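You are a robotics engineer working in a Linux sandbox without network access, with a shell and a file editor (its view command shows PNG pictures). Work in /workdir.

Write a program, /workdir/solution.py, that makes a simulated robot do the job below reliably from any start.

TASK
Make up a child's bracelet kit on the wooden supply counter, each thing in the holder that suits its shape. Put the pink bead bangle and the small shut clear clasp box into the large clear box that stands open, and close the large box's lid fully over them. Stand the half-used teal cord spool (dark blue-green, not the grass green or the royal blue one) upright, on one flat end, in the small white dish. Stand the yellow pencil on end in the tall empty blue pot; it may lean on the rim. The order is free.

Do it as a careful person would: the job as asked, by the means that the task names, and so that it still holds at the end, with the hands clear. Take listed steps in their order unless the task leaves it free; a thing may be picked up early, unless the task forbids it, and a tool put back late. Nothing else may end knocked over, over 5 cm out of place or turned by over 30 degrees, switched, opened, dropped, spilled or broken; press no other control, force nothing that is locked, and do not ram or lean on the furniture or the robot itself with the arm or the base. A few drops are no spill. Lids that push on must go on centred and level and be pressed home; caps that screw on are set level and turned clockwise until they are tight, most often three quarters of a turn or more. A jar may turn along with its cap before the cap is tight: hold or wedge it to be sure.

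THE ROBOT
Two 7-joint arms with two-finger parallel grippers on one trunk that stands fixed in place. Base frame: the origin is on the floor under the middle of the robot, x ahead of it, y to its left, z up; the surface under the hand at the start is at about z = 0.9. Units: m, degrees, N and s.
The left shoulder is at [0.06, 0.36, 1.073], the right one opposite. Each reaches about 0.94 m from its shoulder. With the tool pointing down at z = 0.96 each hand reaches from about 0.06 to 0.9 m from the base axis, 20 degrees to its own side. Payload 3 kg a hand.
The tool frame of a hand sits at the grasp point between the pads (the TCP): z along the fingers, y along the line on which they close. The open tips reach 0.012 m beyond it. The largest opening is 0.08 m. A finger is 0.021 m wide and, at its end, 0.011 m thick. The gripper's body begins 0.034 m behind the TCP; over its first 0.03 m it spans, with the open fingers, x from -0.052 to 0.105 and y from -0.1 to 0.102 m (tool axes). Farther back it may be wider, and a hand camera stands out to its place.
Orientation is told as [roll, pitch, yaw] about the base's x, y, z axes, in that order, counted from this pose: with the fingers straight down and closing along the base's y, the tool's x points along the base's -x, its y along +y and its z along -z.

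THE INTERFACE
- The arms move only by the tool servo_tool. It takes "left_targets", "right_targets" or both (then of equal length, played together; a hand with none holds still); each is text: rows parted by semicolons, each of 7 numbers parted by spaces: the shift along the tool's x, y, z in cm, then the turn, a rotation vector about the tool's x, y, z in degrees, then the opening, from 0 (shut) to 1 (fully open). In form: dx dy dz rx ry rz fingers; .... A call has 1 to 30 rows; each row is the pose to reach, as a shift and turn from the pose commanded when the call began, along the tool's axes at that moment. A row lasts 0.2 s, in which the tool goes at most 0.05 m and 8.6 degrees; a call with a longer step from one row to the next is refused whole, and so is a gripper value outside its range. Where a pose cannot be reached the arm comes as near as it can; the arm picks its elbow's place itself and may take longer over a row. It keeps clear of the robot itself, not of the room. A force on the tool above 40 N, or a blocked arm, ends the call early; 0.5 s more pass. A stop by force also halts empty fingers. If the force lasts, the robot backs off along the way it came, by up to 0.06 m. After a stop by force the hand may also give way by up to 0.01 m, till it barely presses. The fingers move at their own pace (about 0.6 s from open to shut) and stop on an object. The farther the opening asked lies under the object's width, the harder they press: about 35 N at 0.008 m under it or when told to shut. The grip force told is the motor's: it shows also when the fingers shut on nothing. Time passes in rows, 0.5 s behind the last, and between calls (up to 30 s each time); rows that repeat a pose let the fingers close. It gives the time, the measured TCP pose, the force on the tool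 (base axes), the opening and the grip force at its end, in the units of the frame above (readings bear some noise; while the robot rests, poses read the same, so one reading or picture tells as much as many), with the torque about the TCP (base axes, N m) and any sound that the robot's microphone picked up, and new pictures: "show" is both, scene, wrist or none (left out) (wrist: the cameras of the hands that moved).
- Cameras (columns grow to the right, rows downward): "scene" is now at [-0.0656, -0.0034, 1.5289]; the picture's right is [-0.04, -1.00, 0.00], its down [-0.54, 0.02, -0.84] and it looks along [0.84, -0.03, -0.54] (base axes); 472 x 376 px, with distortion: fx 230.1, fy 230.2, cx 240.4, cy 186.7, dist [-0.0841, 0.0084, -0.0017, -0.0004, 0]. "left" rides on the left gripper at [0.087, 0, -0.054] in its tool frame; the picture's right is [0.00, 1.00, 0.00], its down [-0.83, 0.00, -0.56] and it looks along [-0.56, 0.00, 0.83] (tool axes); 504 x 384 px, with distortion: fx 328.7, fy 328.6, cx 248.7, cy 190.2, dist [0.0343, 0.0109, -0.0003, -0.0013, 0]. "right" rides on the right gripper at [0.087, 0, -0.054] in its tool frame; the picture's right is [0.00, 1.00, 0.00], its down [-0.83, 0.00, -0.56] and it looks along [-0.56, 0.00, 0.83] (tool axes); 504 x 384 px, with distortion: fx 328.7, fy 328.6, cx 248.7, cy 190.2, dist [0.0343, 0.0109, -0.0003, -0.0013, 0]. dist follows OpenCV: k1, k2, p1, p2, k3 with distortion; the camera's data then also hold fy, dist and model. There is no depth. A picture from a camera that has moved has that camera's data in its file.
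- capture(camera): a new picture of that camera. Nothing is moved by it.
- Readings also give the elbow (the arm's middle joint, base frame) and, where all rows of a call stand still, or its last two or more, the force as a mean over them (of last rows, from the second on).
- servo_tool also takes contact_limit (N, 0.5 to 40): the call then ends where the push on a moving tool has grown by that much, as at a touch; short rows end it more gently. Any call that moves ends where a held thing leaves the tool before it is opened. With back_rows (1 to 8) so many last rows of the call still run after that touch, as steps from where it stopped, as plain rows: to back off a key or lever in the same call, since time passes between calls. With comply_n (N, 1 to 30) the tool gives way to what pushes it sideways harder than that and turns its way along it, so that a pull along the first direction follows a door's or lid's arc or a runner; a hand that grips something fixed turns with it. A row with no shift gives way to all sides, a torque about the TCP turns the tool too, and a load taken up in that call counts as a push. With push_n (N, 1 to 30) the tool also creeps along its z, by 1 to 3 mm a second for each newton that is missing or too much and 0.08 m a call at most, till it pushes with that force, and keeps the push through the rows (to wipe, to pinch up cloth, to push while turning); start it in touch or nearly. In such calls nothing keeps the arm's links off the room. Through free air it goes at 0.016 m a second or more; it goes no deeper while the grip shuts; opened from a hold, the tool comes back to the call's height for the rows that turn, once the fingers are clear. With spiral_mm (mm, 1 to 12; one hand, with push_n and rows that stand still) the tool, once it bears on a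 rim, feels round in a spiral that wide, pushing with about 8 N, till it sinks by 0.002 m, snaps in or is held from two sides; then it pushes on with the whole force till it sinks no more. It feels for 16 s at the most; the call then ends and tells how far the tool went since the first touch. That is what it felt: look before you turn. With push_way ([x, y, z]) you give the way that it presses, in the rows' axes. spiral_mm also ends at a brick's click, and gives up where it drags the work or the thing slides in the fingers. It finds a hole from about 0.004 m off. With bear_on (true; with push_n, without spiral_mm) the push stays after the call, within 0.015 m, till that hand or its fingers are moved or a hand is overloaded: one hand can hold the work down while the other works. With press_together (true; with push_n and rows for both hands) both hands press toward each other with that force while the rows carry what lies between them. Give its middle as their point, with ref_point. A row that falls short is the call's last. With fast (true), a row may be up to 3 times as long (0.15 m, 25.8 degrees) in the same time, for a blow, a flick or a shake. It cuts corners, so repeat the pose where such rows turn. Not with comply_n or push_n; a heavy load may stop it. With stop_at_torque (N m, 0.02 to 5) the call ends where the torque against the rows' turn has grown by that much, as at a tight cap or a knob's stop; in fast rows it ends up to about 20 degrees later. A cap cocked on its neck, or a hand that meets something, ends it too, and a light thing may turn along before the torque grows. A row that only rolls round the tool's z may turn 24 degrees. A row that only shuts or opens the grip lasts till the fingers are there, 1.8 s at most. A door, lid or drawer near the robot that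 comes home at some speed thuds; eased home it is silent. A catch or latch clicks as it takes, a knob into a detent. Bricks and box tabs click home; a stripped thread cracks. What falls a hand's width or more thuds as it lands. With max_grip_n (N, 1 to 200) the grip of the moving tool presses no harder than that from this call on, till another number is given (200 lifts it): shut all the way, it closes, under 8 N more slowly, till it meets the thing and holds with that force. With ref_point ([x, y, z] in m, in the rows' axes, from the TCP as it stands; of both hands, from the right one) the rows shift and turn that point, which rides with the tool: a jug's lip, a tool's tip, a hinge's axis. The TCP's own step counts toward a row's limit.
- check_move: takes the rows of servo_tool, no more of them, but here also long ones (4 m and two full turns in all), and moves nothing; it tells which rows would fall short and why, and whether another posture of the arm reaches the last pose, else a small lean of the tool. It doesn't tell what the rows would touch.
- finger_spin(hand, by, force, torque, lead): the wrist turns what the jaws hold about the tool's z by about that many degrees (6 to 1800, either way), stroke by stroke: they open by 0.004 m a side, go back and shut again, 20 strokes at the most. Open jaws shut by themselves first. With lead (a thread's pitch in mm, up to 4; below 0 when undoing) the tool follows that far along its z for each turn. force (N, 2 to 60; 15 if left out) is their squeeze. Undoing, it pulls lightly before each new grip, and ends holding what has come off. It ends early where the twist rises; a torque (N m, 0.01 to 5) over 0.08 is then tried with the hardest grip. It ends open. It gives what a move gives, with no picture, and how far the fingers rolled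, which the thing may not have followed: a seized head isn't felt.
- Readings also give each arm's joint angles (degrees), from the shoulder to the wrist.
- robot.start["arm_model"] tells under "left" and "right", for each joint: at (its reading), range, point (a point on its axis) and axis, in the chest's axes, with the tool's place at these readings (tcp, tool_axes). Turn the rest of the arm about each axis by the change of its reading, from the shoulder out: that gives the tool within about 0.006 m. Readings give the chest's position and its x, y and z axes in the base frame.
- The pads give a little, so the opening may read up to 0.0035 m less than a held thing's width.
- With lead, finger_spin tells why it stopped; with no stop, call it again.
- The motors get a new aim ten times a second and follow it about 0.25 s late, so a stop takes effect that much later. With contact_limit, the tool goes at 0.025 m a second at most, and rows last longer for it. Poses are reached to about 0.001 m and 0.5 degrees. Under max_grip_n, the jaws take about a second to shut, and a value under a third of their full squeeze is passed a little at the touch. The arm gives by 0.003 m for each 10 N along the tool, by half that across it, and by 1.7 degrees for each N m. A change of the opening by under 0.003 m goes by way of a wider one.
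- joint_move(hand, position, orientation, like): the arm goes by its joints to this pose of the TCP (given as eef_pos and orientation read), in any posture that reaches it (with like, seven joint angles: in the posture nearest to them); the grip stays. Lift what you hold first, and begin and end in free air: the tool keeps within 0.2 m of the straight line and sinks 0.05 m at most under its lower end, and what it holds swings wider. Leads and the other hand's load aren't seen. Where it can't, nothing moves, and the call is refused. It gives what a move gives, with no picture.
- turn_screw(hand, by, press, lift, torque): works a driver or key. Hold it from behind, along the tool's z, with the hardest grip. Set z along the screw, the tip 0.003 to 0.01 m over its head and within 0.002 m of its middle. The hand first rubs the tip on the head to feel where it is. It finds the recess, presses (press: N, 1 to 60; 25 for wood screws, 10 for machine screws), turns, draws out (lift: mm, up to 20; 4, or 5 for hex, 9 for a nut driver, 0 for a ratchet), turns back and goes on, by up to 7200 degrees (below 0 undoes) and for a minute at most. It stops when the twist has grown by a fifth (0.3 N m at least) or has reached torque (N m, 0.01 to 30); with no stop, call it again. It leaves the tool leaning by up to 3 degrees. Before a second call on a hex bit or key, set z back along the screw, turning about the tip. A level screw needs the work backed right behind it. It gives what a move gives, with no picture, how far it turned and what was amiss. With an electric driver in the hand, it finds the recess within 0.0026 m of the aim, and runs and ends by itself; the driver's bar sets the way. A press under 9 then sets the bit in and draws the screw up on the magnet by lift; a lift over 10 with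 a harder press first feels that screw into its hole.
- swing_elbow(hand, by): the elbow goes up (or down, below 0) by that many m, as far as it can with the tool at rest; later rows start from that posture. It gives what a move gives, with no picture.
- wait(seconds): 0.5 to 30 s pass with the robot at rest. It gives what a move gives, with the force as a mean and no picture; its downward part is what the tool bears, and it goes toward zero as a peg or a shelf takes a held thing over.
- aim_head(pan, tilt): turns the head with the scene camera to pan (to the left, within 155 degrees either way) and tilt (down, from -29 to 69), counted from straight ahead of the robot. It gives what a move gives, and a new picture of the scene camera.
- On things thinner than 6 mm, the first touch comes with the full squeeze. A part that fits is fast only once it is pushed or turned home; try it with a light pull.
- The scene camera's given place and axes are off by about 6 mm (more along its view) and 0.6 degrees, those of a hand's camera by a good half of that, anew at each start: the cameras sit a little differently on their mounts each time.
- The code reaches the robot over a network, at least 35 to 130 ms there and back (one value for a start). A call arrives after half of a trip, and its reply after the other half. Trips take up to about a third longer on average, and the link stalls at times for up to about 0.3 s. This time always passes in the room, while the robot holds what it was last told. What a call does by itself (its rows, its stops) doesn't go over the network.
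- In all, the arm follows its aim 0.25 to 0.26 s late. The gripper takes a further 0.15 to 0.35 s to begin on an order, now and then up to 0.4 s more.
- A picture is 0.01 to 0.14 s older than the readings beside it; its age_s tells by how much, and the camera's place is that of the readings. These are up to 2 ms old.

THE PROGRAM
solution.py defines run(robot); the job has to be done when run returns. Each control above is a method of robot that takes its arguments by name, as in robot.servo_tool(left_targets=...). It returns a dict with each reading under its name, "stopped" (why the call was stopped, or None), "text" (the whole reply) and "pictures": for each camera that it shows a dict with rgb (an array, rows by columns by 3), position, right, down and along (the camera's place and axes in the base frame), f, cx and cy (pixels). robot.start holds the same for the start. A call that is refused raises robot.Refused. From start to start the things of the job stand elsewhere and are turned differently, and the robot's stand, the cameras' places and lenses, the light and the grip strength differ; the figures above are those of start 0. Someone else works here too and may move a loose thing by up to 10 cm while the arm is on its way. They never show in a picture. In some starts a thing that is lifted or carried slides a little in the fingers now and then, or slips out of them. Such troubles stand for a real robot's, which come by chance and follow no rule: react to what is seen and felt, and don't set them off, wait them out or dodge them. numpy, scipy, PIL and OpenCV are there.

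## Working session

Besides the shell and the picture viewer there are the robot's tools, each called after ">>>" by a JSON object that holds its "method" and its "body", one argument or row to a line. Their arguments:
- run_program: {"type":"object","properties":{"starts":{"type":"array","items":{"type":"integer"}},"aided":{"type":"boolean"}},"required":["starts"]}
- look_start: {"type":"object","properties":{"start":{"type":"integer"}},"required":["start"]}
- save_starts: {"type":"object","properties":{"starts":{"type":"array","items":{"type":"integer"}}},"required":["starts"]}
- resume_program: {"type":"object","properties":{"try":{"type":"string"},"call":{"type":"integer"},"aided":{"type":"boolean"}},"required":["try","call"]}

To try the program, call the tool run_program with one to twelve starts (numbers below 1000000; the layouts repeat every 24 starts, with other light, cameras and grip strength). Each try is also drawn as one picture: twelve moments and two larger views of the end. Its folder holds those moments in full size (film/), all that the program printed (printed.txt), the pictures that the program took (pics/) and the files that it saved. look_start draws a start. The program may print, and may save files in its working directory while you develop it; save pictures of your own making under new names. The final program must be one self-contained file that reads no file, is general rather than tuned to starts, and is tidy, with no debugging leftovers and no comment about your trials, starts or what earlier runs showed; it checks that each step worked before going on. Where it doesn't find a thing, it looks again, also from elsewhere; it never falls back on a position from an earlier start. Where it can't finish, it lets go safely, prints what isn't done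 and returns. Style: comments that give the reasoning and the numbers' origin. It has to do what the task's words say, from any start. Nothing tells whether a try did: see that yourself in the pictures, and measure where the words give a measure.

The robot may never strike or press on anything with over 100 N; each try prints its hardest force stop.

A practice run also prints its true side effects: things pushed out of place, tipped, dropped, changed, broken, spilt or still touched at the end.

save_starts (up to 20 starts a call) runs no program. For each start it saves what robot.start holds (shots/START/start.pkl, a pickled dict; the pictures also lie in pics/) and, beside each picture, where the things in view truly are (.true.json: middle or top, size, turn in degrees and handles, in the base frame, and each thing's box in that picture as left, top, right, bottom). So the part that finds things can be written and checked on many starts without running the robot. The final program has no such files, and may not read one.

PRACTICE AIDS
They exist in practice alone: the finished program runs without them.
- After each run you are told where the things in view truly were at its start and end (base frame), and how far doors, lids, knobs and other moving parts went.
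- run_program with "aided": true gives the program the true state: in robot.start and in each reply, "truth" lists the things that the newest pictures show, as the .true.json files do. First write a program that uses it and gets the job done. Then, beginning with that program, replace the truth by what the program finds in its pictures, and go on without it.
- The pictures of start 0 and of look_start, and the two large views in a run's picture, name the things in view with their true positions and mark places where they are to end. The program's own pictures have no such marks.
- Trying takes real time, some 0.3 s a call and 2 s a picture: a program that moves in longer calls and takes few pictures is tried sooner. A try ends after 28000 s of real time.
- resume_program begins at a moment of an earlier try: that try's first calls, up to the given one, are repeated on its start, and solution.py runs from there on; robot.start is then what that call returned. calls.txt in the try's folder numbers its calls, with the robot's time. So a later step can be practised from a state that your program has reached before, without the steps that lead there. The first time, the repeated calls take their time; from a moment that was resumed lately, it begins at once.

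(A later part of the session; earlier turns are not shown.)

>>> {"method": "run_program", "body": {
  "starts": [49,52,57,59,60,68],
  "aided": true
}}

```text
start 49: the program ran to its end; ended at 295 s after 158 calls; force stops 0; side effects: none; picture: runs/015_start49/film.png
truly, at the start (base frame, m): bead bangle middle [0.605, -0.344, 0.904], turned -52.0 degrees; card box middle [0.854, -0.135, 0.918], turned 95.0 degrees; clasp box middle [0.578, -0.201, 0.904], turned 149.0 degrees; card box lid middle [0.786, -0.141, 0.991], turned to 100.1 degrees (shut 0.0, open 170.0); half-used cord spool middle [0.567, -0.052, 0.923], turned -147.0 degrees; sorting dish middle [0.727, -0.117, 0.916], turned -3.0 degrees; pencil middle [0.496, 0.208, 0.904], turned 73.0 degrees; spare tool pot middle [0.689, 0.266, 0.955], turned -5.0 degrees; bead jar lid middle [0.85, 0.21, 0.994], turned -90.0 degrees; bead jar middle [0.85, 0.21, 0.949], turned -90.0 degrees; clasp box lid middle [0.578, -0.201, 0.912], turned to -0.0 degrees (shut 0.0, open 170.0); lobster clasp middle [0.552, -0.199, 0.903], turned 134.0 degrees; lobster clasp middle [0.558, -0.189, 0.903], turned -40.0 degrees; lobster clasp middle [0.563, -0.18, 0.903], turned 158.0 degrees; bead tub middle [0.875, 0.325, 0.92], turned -90.0 degrees
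truly, at the end (base frame, m): card box middle [0.854, -0.135, 0.918], turned 95.0 degrees; clasp box middle [0.859, -0.086, 0.906], turned -175.0 degrees; card box lid middle [0.854, -0.135, 0.939], turned to -0.0 degrees (shut 0.0, open 170.0); half-used cord spool middle [0.729, -0.116, 0.927], turned -144.0 degrees; sorting dish middle [0.727, -0.117, 0.916], turned -3.0 degrees; pencil middle [0.683, 0.253, 0.969], turned 59.0 degrees; spare tool pot middle [0.689, 0.266, 0.955], turned -5.0 degrees
truly, parts that move: card box lid turns from 0 (shut) to 170 (open) degrees: 100.1 at the start, -0 to 123.2 on the way, -0 at the end; clasp box lid turns from 0 (shut) to 170 (open) degrees: -0 at the start, -0 to -0 on the way, -0 at the end; spray bottle trigger turns from 0 (shut) to 20 (open) degrees: -0 at the start, -0 to -0 on the way, -0 at the end; top supply unit drawer slides from 0 (shut) to 475 (open) mm: 0 at the start, 0 to 0 on the way, 0 at the end; second supply unit drawer slides from 0 (shut) to 475 (open) mm: 0 at the start, 0 to 0 on the way, 0 at the end; dial turns from 0 (shut) to 355 (open) degrees: 0 at the start, 0 to 0 on the way, 0 at the end
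The kit is made up.

start 52: the program ran to its end; ended at 458 s after 214 calls; force stops 0; side effects: none; picture: runs/015_start52/film.png
truly, at the start (base frame, m): bead bangle middle [0.458, -0.31, 0.904], turned -70.0 degrees; card box middle [0.678, -0.002, 0.918], turned 162.0 degrees; clasp box middle [0.666, -0.162, 0.904], turned -53.0 degrees; card box lid middle [0.656, -0.067, 0.991], turned to 100.1 degrees (shut 0.0, open 170.0); half-used cord spool middle [0.658, 0.325, 0.923], turned 98.0 degrees; sorting dish middle [0.686, 0.205, 0.916], turned -173.0 degrees; pencil middle [0.509, 0.04, 0.904], turned -102.0 degrees; spare tool pot middle [0.5, 0.333, 0.955], turned 19.0 degrees; spray bottle trigger middle [0.814, -0.304, 1.125], turned to -0.0 degrees (shut 0.0, open 20.0); bead jar lid middle [0.8, 0.21, 0.994], turned -90.0 degrees; clasp box lid middle [0.665, -0.162, 0.912], turned to -0.0 degrees (shut 0.0, open 170.0); lobster clasp middle [0.68, -0.181, 0.903], turned 119.0 degrees; lobster clasp middle [0.691, -0.174, 0.903], turned -68.0 degrees; spray bottle middle [0.82, -0.34, 1.035], turned -80.0 degrees; bead jar middle [0.8, 0.21, 0.949], turned -90.0 degrees
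truly, at the end (base frame, m): bead bangle middle [0.644, -0.014, 0.906], turned 58.0 degrees; card box middle [0.673, -0.031, 0.918], turned 165.0 degrees; clasp box middle [0.721, -0.038, 0.906], turned -106.0 degrees; card box lid middle [0.673, -0.031, 0.939], turned to -0.0 degrees (shut 0.0, open 170.0); half-used cord spool middle [0.687, 0.205, 0.927], turned 117.0 degrees; sorting dish middle [0.686, 0.205, 0.916], turned -173.0 degrees; pencil middle [0.467, 0.3, 0.987], turned 38.0 degrees; spare tool pot middle [0.5, 0.333, 0.955], turned 19.0 degrees; microfibre cloth middle [0.557, -0.582, 0.903]
truly, parts that move: card box lid turns from 0 (shut) to 170 (open) degrees: 100.1 at the start, -0 to 100.1 on the way, -0 at the end; spray bottle trigger turns from 0 (shut) to 20 (open) degrees: -0 at the start, -0 to -0 on the way, -0 at the end; clasp box lid turns from 0 (shut) to 170 (open) degrees: -0 at the start, -0 to -0 on the way, -0 at the end; top supply unit drawer slides from 0 (shut) to 475 (open) mm: 0 at the start, 0 to 0 on the way, 0 at the end; second supply unit drawer slides from 0 (shut) to 475 (open) mm: 0 at the start, 0 to 0 on the way, 0 at the end; supply cupboard door turns from 0 (shut) to 108 (open) degrees: 0 at the start, 0 to 0 on the way, 0 at the end; dial turns from 0 (shut) to 355 (open) degrees: 0 at the start, 0 to 0 on the way, 0 at the end
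Not done: the pencil does not stand in the pot.

start 57: the program ran to its end; ended at 356 s after 185 calls; force stops 1, the hardest at 40 N; side effects: none; picture: runs/015_start57/film.png
truly, at the start (base frame, m): bead bangle middle [0.558, -0.269, 0.904], turned 37.0 degrees; card box middle [0.738, -0.321, 0.918], turned 92.0 degrees; clasp box middle [0.893, -0.575, 0.904], turned -81.0 degrees; card box lid middle [0.67, -0.324, 0.991], turned to 100.1 degrees (shut 0.0, open 170.0); half-used cord spool middle [0.717, -0.002, 0.923], turned 66.0 degrees; sorting dish middle [0.927, -0.184, 0.916], turned 178.0 degrees; pencil middle [0.569, 0.13, 0.904], turned 89.0 degrees; spare tool pot middle [0.685, 0.203, 0.955], turned -72.0 degrees
truly, at the end (base frame, m): bead bangle middle [0.75, -0.35, 0.906], turned -160.0 degrees; card box middle [0.738, -0.321, 0.918], turned 92.0 degrees; clasp box middle [0.747, -0.274, 0.906], turned -178.0 degrees; card box lid middle [0.738, -0.321, 0.939], turned to -0.0 degrees (shut 0.0, open 170.0); half-used cord spool middle [0.927, -0.183, 0.927], turned 55.0 degrees; sorting dish middle [0.927, -0.184, 0.916], turned 178.0 degrees; pencil middle [0.683, 0.188, 0.969], turned 96.0 degrees; spare tool pot middle [0.685, 0.203, 0.955], turned -72.0 degrees
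truly, parts that move: card box lid turns from 0 (shut) to 170 (open) degrees: 100.1 at the start, -0 to 100.2 on the way, -0 at the end; spray bottle trigger turns from 0 (shut) to 20 (open) degrees: -0 at the start, -0 to -0 on the way, -0 at the end; clasp box lid turns from 0 (shut) to 170 (open) degrees: -0 at the start, -0 to 0.1 on the way, -0 at the end; top supply unit drawer slides from 0 (shut) to 475 (open) mm: 0 at the start, 0 to 0 on the way, 0 at the end; second supply unit drawer slides from 0 (shut) to 475 (open) mm: 0 at the start, 0 to 0 on the way, 0 at the end
The pencil slipped out of the fingers.
The kit is made up.

start 59: the program ran to its end; ended at 278 s after 144 calls; force stops 0; side effects: none; picture: runs/015_start59/film.png
truly, at the start (base frame, m): bead bangle middle [0.677, -0.34, 0.904], turned -106.0 degrees; card box middle [0.799, -0.134, 0.918], turned -89.0 degrees; clasp box middle [0.694, -0.214, 0.904], turned -60.0 degrees; card box lid middle [0.867, -0.133, 0.991], turned to 100.1 degrees (shut 0.0, open 170.0); half-used cord spool middle [0.613, 0.091, 0.923], turned -95.0 degrees; sorting dish middle [0.856, 0.054, 0.916], turned 179.0 degrees; pencil middle [0.541, 0.228, 0.904], turned 83.0 degrees; spare tool pot middle [0.688, 0.236, 0.955], turned -9.0 degrees; clasp box lid middle [0.693, -0.214, 0.912], turned to -0.0 degrees (shut 0.0, open 170.0)
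truly, at the end (base frame, m): bead bangle middle [0.788, -0.166, 0.906], turned -105.0 degrees; card box middle [0.799, -0.134, 0.918], turned -89.0 degrees; clasp box middle [0.79, -0.087, 0.906], turned 0.0 degrees; card box lid middle [0.867, -0.133, 0.991], turned to 100.2 degrees (shut 0.0, open 170.0); half-used cord spool middle [0.857, 0.052, 0.927], turned -136.0 degrees; sorting dish middle [0.856, 0.054, 0.916], turned 179.0 degrees; pencil middle [0.641, 0.24, 0.988], turned 1.0 degrees; spare tool pot middle [0.688, 0.236, 0.955], turned -9.0 degrees
truly, parts that move: card box lid turns from 0 (shut) to 170 (open) degrees: 100.1 at the start, 100.1 to 100.2 on the way, 100.2 at the end; clasp box lid turns from 0 (shut) to 170 (open) degrees: -0 at the start, -0 to -0 on the way, -0 at the end; spray bottle trigger turns from 0 (shut) to 20 (open) degrees: -0 at the start, -0 to -0 on the way, -0 at the end; top supply unit drawer slides from 0 (shut) to 475 (open) mm: 0 at the start, 0 to 0 on the way, 0 at the end; second supply unit drawer slides from 0 (shut) to 475 (open) mm: 0 at the start, 0 to 0 on the way, 0 at the end
Not done: the large box is not shut.

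start 60: the program ran to its end; ended at 281 s after 140 calls; force stops 0; side effects: none; picture: runs/015_start60/film.png
truly, at the start (base frame, m): bead bangle middle [0.53, -0.414, 0.904], turned 134.0 degrees; card box middle [0.808, -0.189, 0.918], turned -12.0 degrees; clasp box middle [0.56, -0.123, 0.904], turned -89.0 degrees; card box lid middle [0.823, -0.122, 0.991], turned to 100.1 degrees (shut 0.0, open 170.0); half-used cord spool middle [0.447, 0.132, 0.923], turned -57.0 degrees; sorting dish middle [0.73, 0.042, 0.916], turned 18.0 degrees; pencil middle [0.527, 0.156, 0.904], turned -75.0 degrees; spare tool pot middle [0.656, 0.182, 0.955], turned 79.0 degrees; spray bottle trigger middle [0.814, -0.304, 1.125], turned to -0.0 degrees (shut 0.0, open 20.0); lobster clasp middle [0.549, -0.147, 0.903], turned -81.0 degrees; lobster clasp middle [0.56, -0.147, 0.903], turned 84.0 degrees; lobster clasp middle [0.572, -0.146, 0.903], turned -104.0 degrees; clasp box lid middle [0.56, -0.123, 0.912], turned to -0.0 degrees (shut 0.0, open 170.0); spray bottle middle [0.82, -0.34, 1.035], turned -80.0 degrees
truly, at the end (base frame, m): bead bangle middle [0.78, -0.193, 0.913], turned 112.0 degrees; card box middle [0.812, -0.19, 0.918], turned -12.0 degrees; clasp box middle [0.832, -0.2, 0.906], turned -115.0 degrees; card box lid middle [0.812, -0.19, 0.939], turned to -0.0 degrees (shut 0.0, open 170.0); half-used cord spool middle [0.731, 0.04, 0.927], turned -60.0 degrees; sorting dish middle [0.73, 0.042, 0.916], turned 18.0 degrees; pencil middle [0.672, 0.253, 0.968], turned -100.0 degrees; spare tool pot middle [0.671, 0.239, 0.955], turned 78.0 degrees; microfibre cloth middle [0.557, -0.582, 0.903]
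truly, parts that move: card box lid turns from 0 (shut) to 170 (open) degrees: 100.1 at the start, -0 to 101.8 on the way, -0 at the end; spray bottle trigger turns from 0 (shut) to 20 (open) degrees: -0 at the start, -0 to -0 on the way, -0 at the end; clasp box lid turns from 0 (shut) to 170 (open) degrees: -0 at the start, -0 to -0 on the way, -0 at the end; top supply unit drawer slides from 0 (shut) to 475 (open) mm: 0 at the start, 0 to 0 on the way, 0 at the end; second supply unit drawer slides from 0 (shut) to 475 (open) mm: 0 at the start, 0 to 0 on the way, 0 at the end
The kit is made up.

start 68: the program ran to its end; ended at 333 s after 165 calls; force stops 0; side effects: none; picture: runs/015_start68/film.png
truly, at the start (base frame, m): bead bangle middle [0.503, -0.242, 0.904], turned -96.0 degrees; card box middle [0.524, -0.046, 0.918], turned 47.0 degrees; clasp box middle [0.734, -0.369, 0.904], turned -72.0 degrees; card box lid middle [0.474, 0.0, 0.991], turned to 100.1 degrees (shut 0.0, open 170.0); half-used cord spool middle [0.665, 0.072, 0.923], turned 95.0 degrees; sorting dish middle [0.725, -0.039, 0.916], turned 115.0 degrees; pencil middle [0.456, 0.18, 0.904], turned -90.0 degrees; spare tool pot middle [0.531, 0.368, 0.955], turned -154.0 degrees; spray bottle middle [0.82, -0.29, 1.035], turned -80.0 degrees; clasp box lid middle [0.733, -0.369, 0.912], turned to -0.0 degrees (shut 0.0, open 170.0)
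truly, at the end (base frame, m): bead bangle middle [0.512, -0.078, 0.906], turned -78.0 degrees; card box middle [0.525, -0.047, 0.918], turned 47.0 degrees; clasp box middle [0.563, -0.018, 0.906], turned -43.0 degrees; card box lid middle [0.525, -0.047, 0.939], turned to -0.0 degrees (shut 0.0, open 170.0); half-used cord spool middle [0.725, -0.041, 0.927], turned 95.0 degrees; sorting dish middle [0.725, -0.039, 0.916], turned 115.0 degrees; pencil middle [0.485, 0.369, 0.987], turned 167.0 degrees; spare tool pot middle [0.531, 0.368, 0.955], turned -154.0 degrees; microfibre cloth middle [0.557, -0.532, 0.903]
truly, parts that move: card box lid turns from 0 (shut) to 170 (open) degrees: 100.1 at the start, -0 to 100.2 on the way, -0 at the end; clasp box lid turns from 0 (shut) to 170 (open) degrees: -0 at the start, -0 to -0 on the way, -0 at the end; spray bottle trigger turns from 0 (shut) to 20 (open) degrees: -0 at the start, -0 to -0 on the way, -0 at the end; top supply unit drawer slides from 0 (shut) to 475 (open) mm: 0 at the start, 0 to 0 on the way, 0 at the end; second supply unit drawer slides from 0 (shut) to 475 (open) mm: 0 at the start, 0 to 0 on the way, 0 at the end
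Not done: the pencil does not stand in the pot.
```

```bash
cd /workdir; ls; ls runs | tail -30; wc -l src/*.py; cat dev/build.sh
```

```text
dev
old
pics
runs
shots
solution.py
src
start0
009_start9
010_start0
010_start3
011_start25
011_start26
011_start28
011_start29
011_start30
011_start31
011_start32
011_start33
012_start25
012_start30
012_start33
012_start34
012_start35
012_start36
012_start37
012_start38
012_start39
012_start40
013_start36
014_start48
014_start61
015_start49
015_start52
015_start57
015_start59
015_start60
015_start68
  166 src/1_head.py
  236 src/2a_view.py
   97 src/2b_shapes.py
  220 src/3_arm.py
  192 src/4_sight.py
  392 src/5_plan.py
  354 src/6_job.py
 1657 total
cd /workdir
cat src/[1-6]*.py > solution.py
if [ "$1" = dev ]; then cat dev/patch.py >> solution.py; fi
python3 -c "import ast;ast.parse(open('solution.py').read())"
```

```bash
cd /workdir; cat src/1_head.py src/2a_view.py src/2b_shapes.py
```

```text
"""Make up the bracelet kit: clasp box and bangle into the large box, lid shut, spool
into the dish, pencil into the pot.

Things are found by fitting their known shapes to the pictures.  Each move is chosen from
many candidates by the arm's reach and by its distance from all that stands on the counter.
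A thing is looked at again right before it is gripped, a holder and the held thing right
before it is set down, and each result once the hand has let go.

Units: m, degrees, N.  A "pose" of a hand is (x, y, z, yaw, lean about x, lean about y); its
yaw is not wrapped, so that a blend of two poses turns the wrist the way its last joint allows.
"""
import functools
import heapq
import itertools
from collections import namedtuple

import cv2
import numpy as np
from scipy.ndimage import maximum_filter
from scipy.spatial.transform import Rotation

# ------------------------------------------------------------------ sizes and geometry

TABLE = 0.9                               # the counter's top; grips on flat things feel for it
COUNTER = np.array([[0.38, -0.85], [1.08, 0.48]])   # corners of the area that is searched

# The things, measured from pictures at known distances.
BOX = np.array([0.150, 0.111, 0.036])     # large box; its hinge runs along the +y rim
BOX_INNER = np.array([0.073, 0.0535])     # from its middle to the walls
BOX_FLOOR, LID_T = 0.002, 0.004            # thickness of its floor and of its lid
CLASP = np.array([0.068, 0.045, 0.015])   # the shut clasp box
RING_R, BEAD = 0.029, 0.008               # bangle: circle through the beads, bead's width
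SPOOL_R, SPOOL_H = 0.0245, 0.046
DISH_R, DISH_H, DISH_FLOOR = 0.0415, 0.033, 0.004
PENCIL_L, PENCIL_D = 0.172, 0.008         # its point is at +x
POT_R, POT_FOOT_R, POT_H = 0.059, 0.046, 0.109

# Half sizes of the things that are carried, and where they belong.
HALF = {"clasp": CLASP / 2,
        "bangle": np.array([RING_R + BEAD / 2, RING_R + BEAD / 2, BEAD / 2]),
        "spool": np.array([SPOOL_R, SPOOL_R, SPOOL_H / 2]),
        "pencil": np.array([PENCIL_L, PENCIL_D, PENCIL_D]) / 2}
ROUND = ("bangle", "spool")
HOLDER = {"clasp": "box", "bangle": "box", "spool": "dish", "pencil": "pot"}

# The hand, from its data sheet.
OPENING, TIP, FINGER_HALF = 0.08, 0.012, 0.0105
CAMERA = np.array([0.087, 0.0, -0.054])
DOWN = np.diag([-1.0, 1.0, -1.0])         # the tool's axes at orientation zero
UP = np.array([0.0, 0.0, 1.0])


def rot(x=0.0, y=0.0, z=0.0):
    """The rotation matrix of a rotation vector in degrees."""
    return cv2.Rodrigues(np.radians([float(x), float(y), float(z)]))[0]


def rotvec(matrix):
    """The rotation vector of a matrix, by way of its quaternion (sound near half turns too)."""
    return Rotation.from_matrix(matrix).as_rotvec(degrees=True)


def unit(v):
    return v / ((v @ v) ** 0.5 + 1e-12)


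def wrap(angle, period=360.0):
    return (angle + period / 2) % period - period / 2


class Frame(namedtuple("Frame", "origin axes")):
    """A place with its axes as columns.  A thing's own frame is at the middle of its underside."""

    def place(self, points):
        return self.origin + np.asarray(points, float) @ self.axes.T

    def local(self, points):
        return (points - self.origin) @ self.axes

    def __matmul__(self, inner):
        return Frame(self.place(inner.origin), self.axes @ inner.axes)

    @property
    def inverse(self):
        return Frame(-self.origin @ self.axes, self.axes.T)

    @property
    def yaw(self):
        return np.degrees(np.arctan2(self.axes[1, 0], self.axes[0, 0]))

    @property
    def tilt(self):
        return np.degrees(np.arccos(min(abs(self.axes[2, 2]), 1)))

    def is_near(self, other, distance, angle):
        return (np.linalg.norm(self.origin - other.origin) < distance
                and np.linalg.norm(rotvec(self.axes.T @ other.axes)) < angle)


def step(x=0.0, y=0.0, z=0.0, yaw=0.0):
    return Frame(np.array([x, y, z], float), rot(z=yaw))


def axes(pose):
    """The tool's axes at a pose, as columns."""
    return rot(pose[4], pose[5]) @ rot(z=pose[3]) @ DOWN


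def frame_of(pose):
    return Frame(pose[:3], axes(pose))


def pose_of(tool, near_yaw):
    """The pose of this frame of the tool whose yaw is nearest to near_yaw."""
    z = tool.axes[:, 2]
    lean = unit(np.array([z[1], -z[0]])) * np.degrees(np.arccos(np.clip(-z[2], -1, 1)))
    yaw = Frame(tool.origin, rot(*lean).T @ tool.axes @ DOWN).yaw
    return np.array([*tool.origin, near_yaw + wrap(yaw - near_yaw), *lean])


def shifted(pose, by):
    return np.concatenate([pose[:3] + by, pose[3:]])


def backed(pose, by):
    """The pose drawn back along the fingers."""
    return shifted(pose, -by * axes(pose)[:, 2])


def apart(a, b):
    """How far two poses are apart; a degree counts as 2 mm, what it moves the hand's corners."""
    return np.linalg.norm((a - b) * [1, 1, 1, 0.002, 0.002, 0.002])


def blend(a, b, stride, turn):
    """Poses from behind a up to b, at most stride and turn apart."""
    d = b - a
    n = int(np.ceil(max(np.linalg.norm(d[:3]) / stride, (abs(d[3]) + np.hypot(*d[4:])) / turn, 1)))
    return [a + d * i / n for i in range(1, n + 1)]


def circle(radius, z, count, centre=(0.0, 0.0), stretch=1.0):
    a = np.linspace(0, 2 * np.pi, count, endpoint=False)
    return np.column_stack([centre[0] + radius * np.cos(a),
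                            centre[1] + stretch * radius * np.sin(a), np.full(count, z)])


def line(a, b, count):
    return np.linspace(np.asarray(a, float), np.asarray(b, float), count)


def corners(low, high):
    return np.array(list(itertools.product(*zip(low, high))), float)


def hull(name):
    """The outermost points of a carried thing, in its own frame."""
    x, y, z = HALF[name]
    if name in ROUND:
        return np.vstack([circle(x, 0, 16), circle(x, 2 * z, 16)])
    return corners((-x, -y, 0), (x, y, 2 * z))


def hinge(angle):
    """The large lid's frame in its box's: it reaches along -y, with z to its outside."""
    return Frame(np.array([0, BOX[1] / 2, BOX[2]]), rot(x=-angle))

# ----------------------------------------------------------------------------- pictures

COLOURS = ("wood", "grey", "pink", "yellow", "teal", "green", "blue", "red", "dark", "haze",
           "not pink", "not yellow", "not red")
LINES, WAYS = ("wire", "streak", "edge"), 8     # lines are sorted into this many directions
CHANNEL = ({name: i for i, name in enumerate(COLOURS)}
           | {name: len(COLOURS) + i * WAYS for i, name in enumerate(LINES)})
TURNS = np.float32([(np.cos(a), np.sin(a)) for a in np.arange(WAYS) * np.pi / WAYS])
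UNSEEN = 0.25                             # what a hidden point counts: more than a miss, less than a hit


def ramp(value, zero, one):
    return np.clip((value - zero) / (one - zero), 0, 1)


def smooth(image, sigma):
    return cv2.GaussianBlur(image, (0, 0), sigma)


def slope(image, dx, dy):
    return cv2.Sobel(image, cv2.CV_32F, dx, dy) / (8 if dx + dy == 1 else 4)


def ridges(image, sigma):
    """For each direction, how much each pixel lies on a bright line of about this half width."""
    image = smooth(image, sigma)
    xx, xy, yy = (slope(image, *order) * sigma ** 2 for order in ((2, 0), (1, 1), (0, 2)))
    bends = [(c * c * xx + 2 * c * s * xy + s * s * yy, s * s * xx - 2 * c * s * xy + c * c * yy) for c, s in TURNS]
    return [1 - np.exp(-np.maximum(-across - np.abs(along) - 0.004, 0) / 0.02) for along, across in bends]


def channels(rgb, pixel):
    """How much each pixel, which spans this many m, is of each colour and of each kind of line.

    Colours are logarithms of ratios, counted from the counter's wood in the same picture:
    that takes out the exposure, the colour cast and most of the shade.
    """
    red, light, blue = np.log(rgb.astype(np.float32) + 8).transpose(2, 0, 1)
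    u, v = smooth(red - light, 0.7), smooth(blue - light, 0.7)
    woody = (0.02 < u) & (u < 0.35) & (-0.5 < v) & (v < -0.17) & (light > 4.2)
    wood = [np.median(c[woody]) for c in (u, v, light)] if woody.mean() > 0.02 else (0.14, -0.27, 5.2)
    u, v, light = u - wood[0], v - wood[1], light - wood[2]
    haze = v - u                          # white and clear things are bluer than wood; its grain is not
    lit = ramp(light, -2.2, -1.8)
    found = {
        "wood": ramp(np.hypot(u, v), 0.2, 0.1) * ramp(light, -1.1, -0.8),
        "grey": ramp(haze, 0.1, 0.2) * ramp(np.hypot(u + 0.11, v - 0.2), 0.24, 0.15) * ramp(light, -1.1, -0.8),
        "pink": ramp(u, 0.12, 0.28) * ramp(v, 0.12, 0.25) * ramp(u - v, 0.55, 0.35) * lit,
        "yellow": ramp(v, -0.12, -0.35) * ramp(np.abs(u), 0.3, 0.18) * lit,
        "teal": ramp(u, -0.28, -0.48) * ramp(v, -0.06, 0.06) * ramp(v, 0.5, 0.36) * lit,
        "green": ramp(u, -0.25, -0.45) * ramp(v, 0.02, -0.1) * lit,
        "blue": ramp(v, 0.38, 0.55) * ramp(u, -0.1, -0.25) * lit,
        "red": ramp(u - v, 0.3, 0.55) * ramp(v, 0.05, 0.2) * lit,
        "dark": ramp(light, -0.9, -1.3),
        "haze": ramp(smooth(haze, 1.5), 0.015, 0.05) * ramp(haze, 0.5, 0.4)}
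    planes = [1 - found[name[4:]] if name.startswith("not ") else found[name] for name in COLOURS]

    # The rims of the clear boxes show as pale wires 1.5 mm wide, and a far pencil as a streak
    # that is yellower than its ground; other things have edges.
    planes += ridges(haze + 0.5 * light, np.clip(0.0006 / pixel, 1.0, 2.2)) + ridges(-0.5 * v, 1.0)
    steps = [(slope(c, 1, 0), slope(c, 0, 1)) for c in (smooth(0.6 * light, 1.0), smooth(u, 0.8), smooth(v, 0.8))]
    edges = [sum(np.abs(c * y - s * x) - np.abs(c * x + s * y) for x, y in steps) for c, s in TURNS]
    return planes + [1 - np.exp(-np.maximum(e - 0.008, 0) / 0.05) for e in edges]


class View:
    """A picture made ready to try shapes on.

    hidden: bodies (their corners) that block the view.  shift: how far the camera is known
    to sit from its given place.
    """

    def __init__(self, picture, hidden=(), shift=0.0):
        self.camera, self.eye = picture, np.asarray(picture["position"], float) + shift
        self.axes = np.array([picture["right"], picture["down"], picture["along"]], float)
        self.distance = max(self.eye[2] - TABLE - 0.02, 0.05) / max(-self.axes[2, 2], 0.5)
        covered = np.zeros(picture["rgb"].shape[:2], np.uint8)
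        for body in hidden:
            column, row, ahead = self.pixels(body)
            if ahead.sum() > 2:
                hull = cv2.convexHull(np.column_stack([column, row])[ahead].astype(np.int32))
                cv2.fillConvexPoly(covered, hull, 1)
        self.open = cv2.dilate(covered, np.ones((9, 9))) == 0
        self.open[[0, -1]] = self.open[:, [0, -1]] = False
        # Each level has half the size of the last and keeps the best value round each pixel,
        # so that a shape which is laid on only roughly still meets its lines.
        planes = channels(picture["rgb"], self.distance / picture["f"])
        planes = [(255 * plane * self.open).astype(np.uint8) for plane in planes]
        self.levels = []
        for _ in range(5):
            self.levels.append(np.array(planes))
            planes = [cv2.dilate(plane, np.ones((3, 3)))[::2, ::2] for plane in planes]

    def pixels(self, points):
        """Columns and rows of points, and whether they lie ahead of the camera."""
        x, y, z = (np.float32(self.axes) @ np.float32(points - self.eye).reshape(-1, 3).T).reshape(3, *points.shape[:-1])
        ahead, z = z > 0.01, np.maximum(z, 0.01)
        x, y = x / z, y / z
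        # The lens's formula holds only within the picture; its skew terms are under a pixel.
        square = np.minimum(x * x + y * y, 2.5)
        f, cx, cy, k1, k2 = np.float32([*(self.camera[key] for key in ("f", "cx", "cy")), *self.camera["dist"][:2]])
        scale = f * (1 + k1 * square + k2 * square * square)
        return cx + scale * x, cy + scale * y, ahead

    def sample(self, part, slack, distance):
        """A part's channel at its points, and which of them are seen.

        A miss by slack (m) is forgiven, counted at this distance from the camera.
        """
        level = int(np.clip(np.round(np.log2(slack * self.camera["f"] / distance + 1e-9)), 0, len(self.levels) - 1))
        column, row, seen = self.pixels(part.points)
        index = CHANNEL[part.channel]
        if part.tangents is not None:
            to_column, to_row, _ = self.pixels(part.points + 0.002 * part.tangents)
            index += np.round(np.arctan2(to_row - row, to_column - column) * (WAYS / np.pi)).astype(int) % WAYS
        if part.normals is not None:
            seen &= np.einsum("...i,...i->...", self.eye - part.points, part.normals) > 0
        row, column = (np.clip(v + 0.5, 0, size - 1).astype(int) for v, size in zip((row, column), self.open.shape))
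        seen &= self.open[row, column]
        return np.float32([self.levels[level][index, row >> level, column >> level] * seen / 255, seen])


# -------------------------------------------------------------------- fitting of shapes

# A shape is a list of parts: points of a thing at which a channel should show, at a mean of
# "full" in a plain view.  Points on lines have tangents; those seen from one side have normals.
Part = namedtuple("Part", "channel points full weight tangents normals", defaults=(1.0, 1.0, None, None))
# match: how well what is seen of a shape agrees, about 1 in a plain view.  shown: how much of
# it is seen, from 0.3 for nothing to 1.
Fit = namedtuple("Fit", "frame match shown")


def moved(shape, frame):
    """A shape set into another frame, or into a stack of frames at once."""
    def turned(vectors):
        return None if vectors is None else vectors @ np.swapaxes(frame.axes, -1, -2)
    return [part._replace(points=np.expand_dims(frame.origin, -2) + turned(part.points),
                          tangents=turned(part.tangents), normals=turned(part.normals)) for part in shape]


def rating(shape, tallies):
    """A shape's score and the most that a plain view of the same points would give.

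    tallies: for each part, its value and its sightings per point.  The mean over the parts
    is a geometric one, so that no part can make up for a missing one; nor does a part gain
    much beyond its full value.
    """
    total = 0.0
    for part, (value, seen) in zip(shape, tallies):
        means = (np.array([value / part.full, seen]) + 0.1 * UNSEEN) / (seen + 0.1)
        total += part.weight * np.log(0.035 + 1.7 * np.tanh(means / 1.5))
    return np.exp(total / sum(part.weight for part in shape))


def rate(views, shape, frames, slack=0.0):
    """The rating of a shape at a frame, or at each of a stack of frames."""
    distances = [np.linalg.norm(view.eye - frames.origin.reshape(-1, 3).mean(0)) for view in views]
    return rating(shape, [sum(view.sample(part, slack, d) for view, d in zip(views, distances)).mean(-1)
                          for part in moved(shape, frames)])


def best_of(views, shape, frames, slack):
    """The number of the frame in a list at which a shape fits best, and that fit."""
    scores, shown = rate(views, shape, Frame(*map(np.array, zip(*frames))), slack)
    k = int(np.argmax(scores))
    return k, Fit(frames[k], scores[k] / shown[k], shown[k])


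def fit(views, shape, frame, reach, slack=0.0):
    """The best fit of a shape near a frame.

    reach: how far it may be shifted along (m) and turned about (degrees) its own axes.
    The best of many random tries breed the next ones, which scatter less and less.
    """
    views = [view for view in views if rate([view], shape, frame)[1] > 0.38]
    if not views:
        return Fit(frame, 0.0, 0.0)
    # Views from different places disagree by some 2 mm.
    slack = max(slack, 0.002 * (len(views) > 1))
    random, reach = np.random.default_rng(0), np.asarray(reach, float)
    size = max(np.linalg.norm(part.points, axis=1).max() for part in shape)
    span = max(reach[:3].max(), 0.5 * size * np.radians(reach[3:].max()))
    count = 40 * 2 ** np.count_nonzero(reach)
    tries, scatter = random.uniform(-1, 1, (2 * count, 6)), 0.3
    while True:
        moves = tries * reach
        frames = Frame(frame.place(moves[:, :3]), frame.axes @ Rotation.from_rotvec(moves[:, 3:], True).as_matrix())
        scores, shown = rate(views, shape, frames, max(0.7 * scatter * span, slack))
        best = np.argsort(-scores)[:count // 10]
        if scatter * span < 0.0004:
            k = best[0]
            return Fit(Frame(frames.origin[k], frames.axes[k]), scores[k] / shown[k], shown[k])
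        scatter *= 0.62
        children = np.repeat(tries[best], 9, 0)
        tries = np.vstack([tries[best], np.clip(children + random.normal(0, scatter, children.shape), -1, 1)])


CELL = 0.005


def ground(area, edge=0):
    """A grid of points on the counter between two corners, and edge cells more all round."""
    xs, ys = (np.arange(a - edge * CELL, b + edge * CELL, CELL) for a, b in area.T)
    return np.stack(np.meshgrid(xs, ys, [TABLE], indexing="ij"), -1)[:, :, 0]


def search(views, shape, area, yaws):
    """The best few fits of a shape that stands anywhere in an area of the counter.

    Each channel is charted from above once for each height and direction; a part's tally at
    all places is then a sum of shifted charts.  The peaks are fitted closely.
    """
    edge = int(max(np.hypot(*part.points[:, :2].T).max() for part in shape) / CELL) + 2
    grid = ground(area, edge)
    rows, columns = np.subtract(grid.shape[:2], 2 * edge)

    @functools.cache
    def chart(channel, height, tangent, normal):
        part = Part(channel, grid + height * UP, 1, 1, tangent and np.array(tangent), normal and np.array(normal))
        return sum(view.sample(part, CELL, view.distance) for view in views)

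    def tally(part):
        total = 0.0
        for k, point in enumerate(part.points):
            i, j = edge + np.round(point[:2] / CELL).astype(int)
            ways = (v if v is None else tuple(np.round(1.6 * v[k])) for v in (part.tangents, part.normals))
            total += chart(part.channel, round(point[2] / CELL) * CELL, *ways)[:, i:i + rows, j:j + columns]
        return total / len(part.points)

    scores = np.array([rating(shape, map(tally, moved(shape, step(yaw=yaw))))[0] for yaw in yaws])
    tops = maximum_filter(scores, (len(yaws) // 2 + 1, 7, 7), mode=("wrap", "nearest", "nearest"))
    peaks = np.argwhere((scores == tops) & (scores > 0.75 * scores.max()))
    fits = [fit(views, shape, step(*grid[i + edge, j + edge], yaws[k]), [0.009, 0.009, 0, 0, 0, 12 * (len(yaws) > 1)])
            for k, i, j in peaks[np.argsort(-scores[tuple(peaks.T)])[:6]]]
    return sorted(fits, key=lambda f: -f.match * f.shown)

# ------------------------------------------------------------------- how the things look

def rings(channel, radii, z, count=24, full=1.0, weight=1.0, facing=None):
    """Level circles.  facing: they are seen only from within this angle of straight outward."""
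    points = np.vstack([circle(r, h, count) for r, h in np.broadcast(radii, z)])
    out = np.tile(circle(1.0, 0.0, count), (len(points) // count, 1))
    return Part(channel, points, full, weight, np.cross(UP, out) if channel in LINES else None,
                None if facing is None else out * np.cos(np.radians(facing)) + UP * np.sin(np.radians(facing)))


def outline(channel, x, y, heights, count, full=1.0, weight=1.0):
    """Rectangles with these half sizes: a part for each pair of sides."""
    along = [line((0.005 - x, s * y, z), (x - 0.005, s * y, z), count) for s in (1, -1) for z in heights]
    across = [line((s * x, 0.005 - y, z), (s * x, y - 0.005, z), count) for s in (1, -1) for z in heights]
    return [Part(channel, np.vstack(sides), full, weight, np.tile(way, (len(sides) * count, 1)) if channel in LINES else None)
            for sides, way in ((along, np.eye(3)[0]), (across, np.eye(3)[1]))]


def patch(channel, x, y, z, count=4, full=1.0, weight=1.0):
    points = [(a, b, z) for a in np.linspace(-x, x, count) for b in np.linspace(-y, y, count)]
    return Part(channel, np.array(points), full, weight)


def stroke(channel, a, b, count, full=1.0, weight=1.0):
    """A straight line and its mirror image in y."""
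    sides = [line(a, b, count) * [1, s, 1] for s in (1, -1)]
    tangents = np.repeat([unit(side[-1] - side[0]) for side in sides], count, 0)
    return Part(channel, np.vstack(sides), full, weight, tangents if channel in LINES else None)


# The outline of the dark fingertips at full opening, in the tool's frame.
FINGERTIPS = [stroke("edge", (0.0063, 0.042, 0.0116), (0.0063, 0.0482, 0.0116), 10),
              stroke("edge", (0.0063, 0.0502, 0.0096), (0.0063, 0.0502, -0.0019), 10),
              stroke("edge", (0.0033, 0.0487, -0.0039), (-0.0073, 0.0487, -0.0039), 10),
              stroke("edge", (-0.0103, 0.043, -0.0039), (-0.0103, 0.0467, -0.0039), 10),
              stroke("dark", (0.0063, 0.042, 0.0096), (0.0063, 0.0487, 0.0096), 4),
              stroke("dark", (0.0063, 0.0487, 0.0096), (0.0063, 0.0487, -0.0019), 4)]

# Each thing in its own frame, which lies on its support under its middle.  The sizes were
# fitted to close pictures.
SHAPES = {
    "box": outline("wire", 0.074, 0.054, [0.0013], 14, 0.6) + outline("wire", 0.074, 0.054, [0.0353], 14, 0.6)
           + [patch("wood", 0.06, 0.04, 0.0, full=0.5), patch("haze", 0.06, 0.04, 0.01, full=0.8)],
    "clasp": outline("wire", 0.0333, 0.0213, [0.0013, 0.0093, 0.0131], 7, 0.55)
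             + outline("grey", 0.032, 0.02, [0.007], 5, 0.9, 0.4) + outline("wood", 0.045, 0.033, [0.007], 5, 0.8, 0.4)
             + [patch("grey", 0.024, 0.012, 0.012, full=0.7, weight=0.5)],
    "bangle": [rings("pink", RING_R, 0.004, 40, 0.7, 2), rings("not pink", [0.021, 0.037], 0.004),
               rings("wood", 0.01, 0.0, 8, 0.7, 0.5)],
    # Only its cord tells the teal spool from the others; that shows under the flange from aside.
    "spool": [rings("teal", 0.02, [0.012, 0.02], 16, 0.8, 2, -14), rings("grey", 0.02, SPOOL_H, 16),
              rings("edge", 0.0242, SPOOL_H, full=0.7), rings("edge", 0.0154, SPOOL_H, 16, 0.7, 0.5),
              rings("edge", 0.0235, 0.002, full=0.6, weight=0.5, facing=-20)],
    "dish": [rings("edge", 0.0413, 0.0336, 36, 0.7, 2), rings("grey", [0.012, 0.028, 0.038], 0.0336, 16),
             rings("wood", 0.047, 0.0336, full=0.7), rings("wood", 0.042, 0.0, 16, 0.9, 0.5, -20)],
    "pencil": [stroke("yellow", (-0.058, 0.001, 0.005), (0.07, 0.001, 0.005), 16, 0.9, 2),
               stroke("edge", (-0.058, 0.0038, 0.004), (0.07, 0.0038, 0.004), 12, 0.7),
               stroke("not yellow", (-0.058, 0.009, 0.004), (0.07, 0.009, 0.004), 8),
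               stroke("grey", (-0.074, 0.001, 0.005), (-0.065, 0.001, 0.005), 4, 0.8, 0.5),
               stroke("yellow", (-0.061, 0.001, 0.005), (-0.053, 0.001, 0.005), 4, 0.9, 0.5),
               stroke("yellow", (0.065, 0.001, 0.005), (0.073, 0.001, 0.005), 4, 0.9, 0.5),
               stroke("not yellow", (0.077, 0.002, 0.004), (0.087, 0.002, 0.004), 4, 0.9, 0.5)],
    "pot": [rings("blue", [0.025, 0.053, 0.047, 0.041], [POT_H, POT_H, 0.06, 0.01], 16, weight=2),
            rings("edge", 0.058, POT_H, 36, 0.8), rings("edge", 0.0455, 0.0, 24, 0.8, facing=-15),
            rings("wood", 0.055, 0.0, full=0.8, facing=-20)],
    "jar": [rings("red", [0.012, 0.028], 0.1, 12, weight=2), rings("edge", 0.034, 0.1, full=0.7),
            rings("not red", 0.044, 0.1, full=0.7), rings("haze", 0.033, [0.015, 0.05], 16, 0.8, facing=-25),
            rings("wood", 0.043, 0.0, full=0.8, facing=-25)],
    # The spray bottle by its green label, and the lamp by its foot.
    "bottle": [stroke("edge", (-0.027, 0, 0.095), (-0.022, 0.036, 0.095), 8, 0.8),
               stroke("edge", (-0.025, 0, 0.004), (-0.02, 0.036, 0.004), 8, 0.8),
               stroke("edge", (-0.02, 0.04, 0.015), (-0.02, 0.04, 0.09), 8, 0.8),
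               stroke("green", (-0.026, 0.005, 0.012), (-0.022, 0.033, 0.088), 12, 0.5),
               stroke("grey", (-0.022, 0.033, 0.103), (-0.012, 0.005, 0.17), 8),
               stroke("wood", (-0.038, 0, 0), (-0.034, 0.05, 0), 6)],
    "lamp": [rings("grey", [0.03, 0.055, 0.077], 0.015, 16, 0.9, 2), rings("edge", 0.085, 0.012, 36, 0.5),
             rings("wood", 0.1, 0.005, full=0.7)],
}
# Things in the hand, where no wood need be round them.  The pencil is seen by the head's camera.
HELD = {"clasp": [part for part in SHAPES["clasp"] if part.channel != "wood"],
        "bangle": [rings("pink", [RING_R - 0.002, RING_R + 0.002], 0.004, 40, 0.7, 2), rings("not pink", [0.021, 0.037], 0.004)],
        "spool": [rings("teal", 0.02, [0.007, 0.02, 0.032], 16, 0.8, 2, -14), *SHAPES["spool"][1:]],
        "pencil": [stroke("streak", (-0.01, 0, 0.004), (0.065, 0, 0.004), 16, 0.7)]}
# The spool as it looks on its side, where its x points up, and how it then lies on the counter.
LYING_SPOOL = [stroke("teal", (0.019, 0.006, 0.012), (0.019, 0.006, 0.034), 6, 0.9, 2),
               *(rings("edge", 0.0242, z, full=0.6, facing=0) for z in (0.001, SPOOL_H - 0.001)),
               stroke("edge", (0.004, 0.02, 0.008), (0.004, 0.02, 0.038), 6, 0.6)]
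ON_ITS_SIDE = Frame(np.array([SPOOL_H / 2, 0, SPOOL_R]), rot(y=-90))
# The large lid in its hinge's frame: its sides, the label at its middle and its free edge.
LID = (moved([outline("wire", 0.0735, 0.054, [LID_T], 12, 0.5)[1], *outline("edge", 0.0397, 0.018, [LID_T], 8, 0.45, 0.5),
              patch("grey", 0.034, 0.013, LID_T, full=0.7)], step(y=-0.056))
       + moved([stroke("wire", (-0.068, 0, LID_T), (0.068, 0, LID_T), 12, 0.5)], step(y=-0.1105)))
# The upper half of the pencil, along x from its foot, as it looks from any side.
SHAFT = [Part("yellow", line((0.085, 0, 0), (0.145, 0, 0), 16), 0.9, 2),
         Part("not yellow", np.vstack([circle(0.014, x, 6)[:, ::-1] for x in (0.09, 0.11, 0.13)]), 0.8)]
# The turns at which a thing is looked for; which side of the box has the lid is told later.
YAWS = {"box": range(0, 180, 6), "clasp": range(0, 180, 12), "pencil": range(0, 360, 6), "bottle": range(-80, 100, 20)}
```

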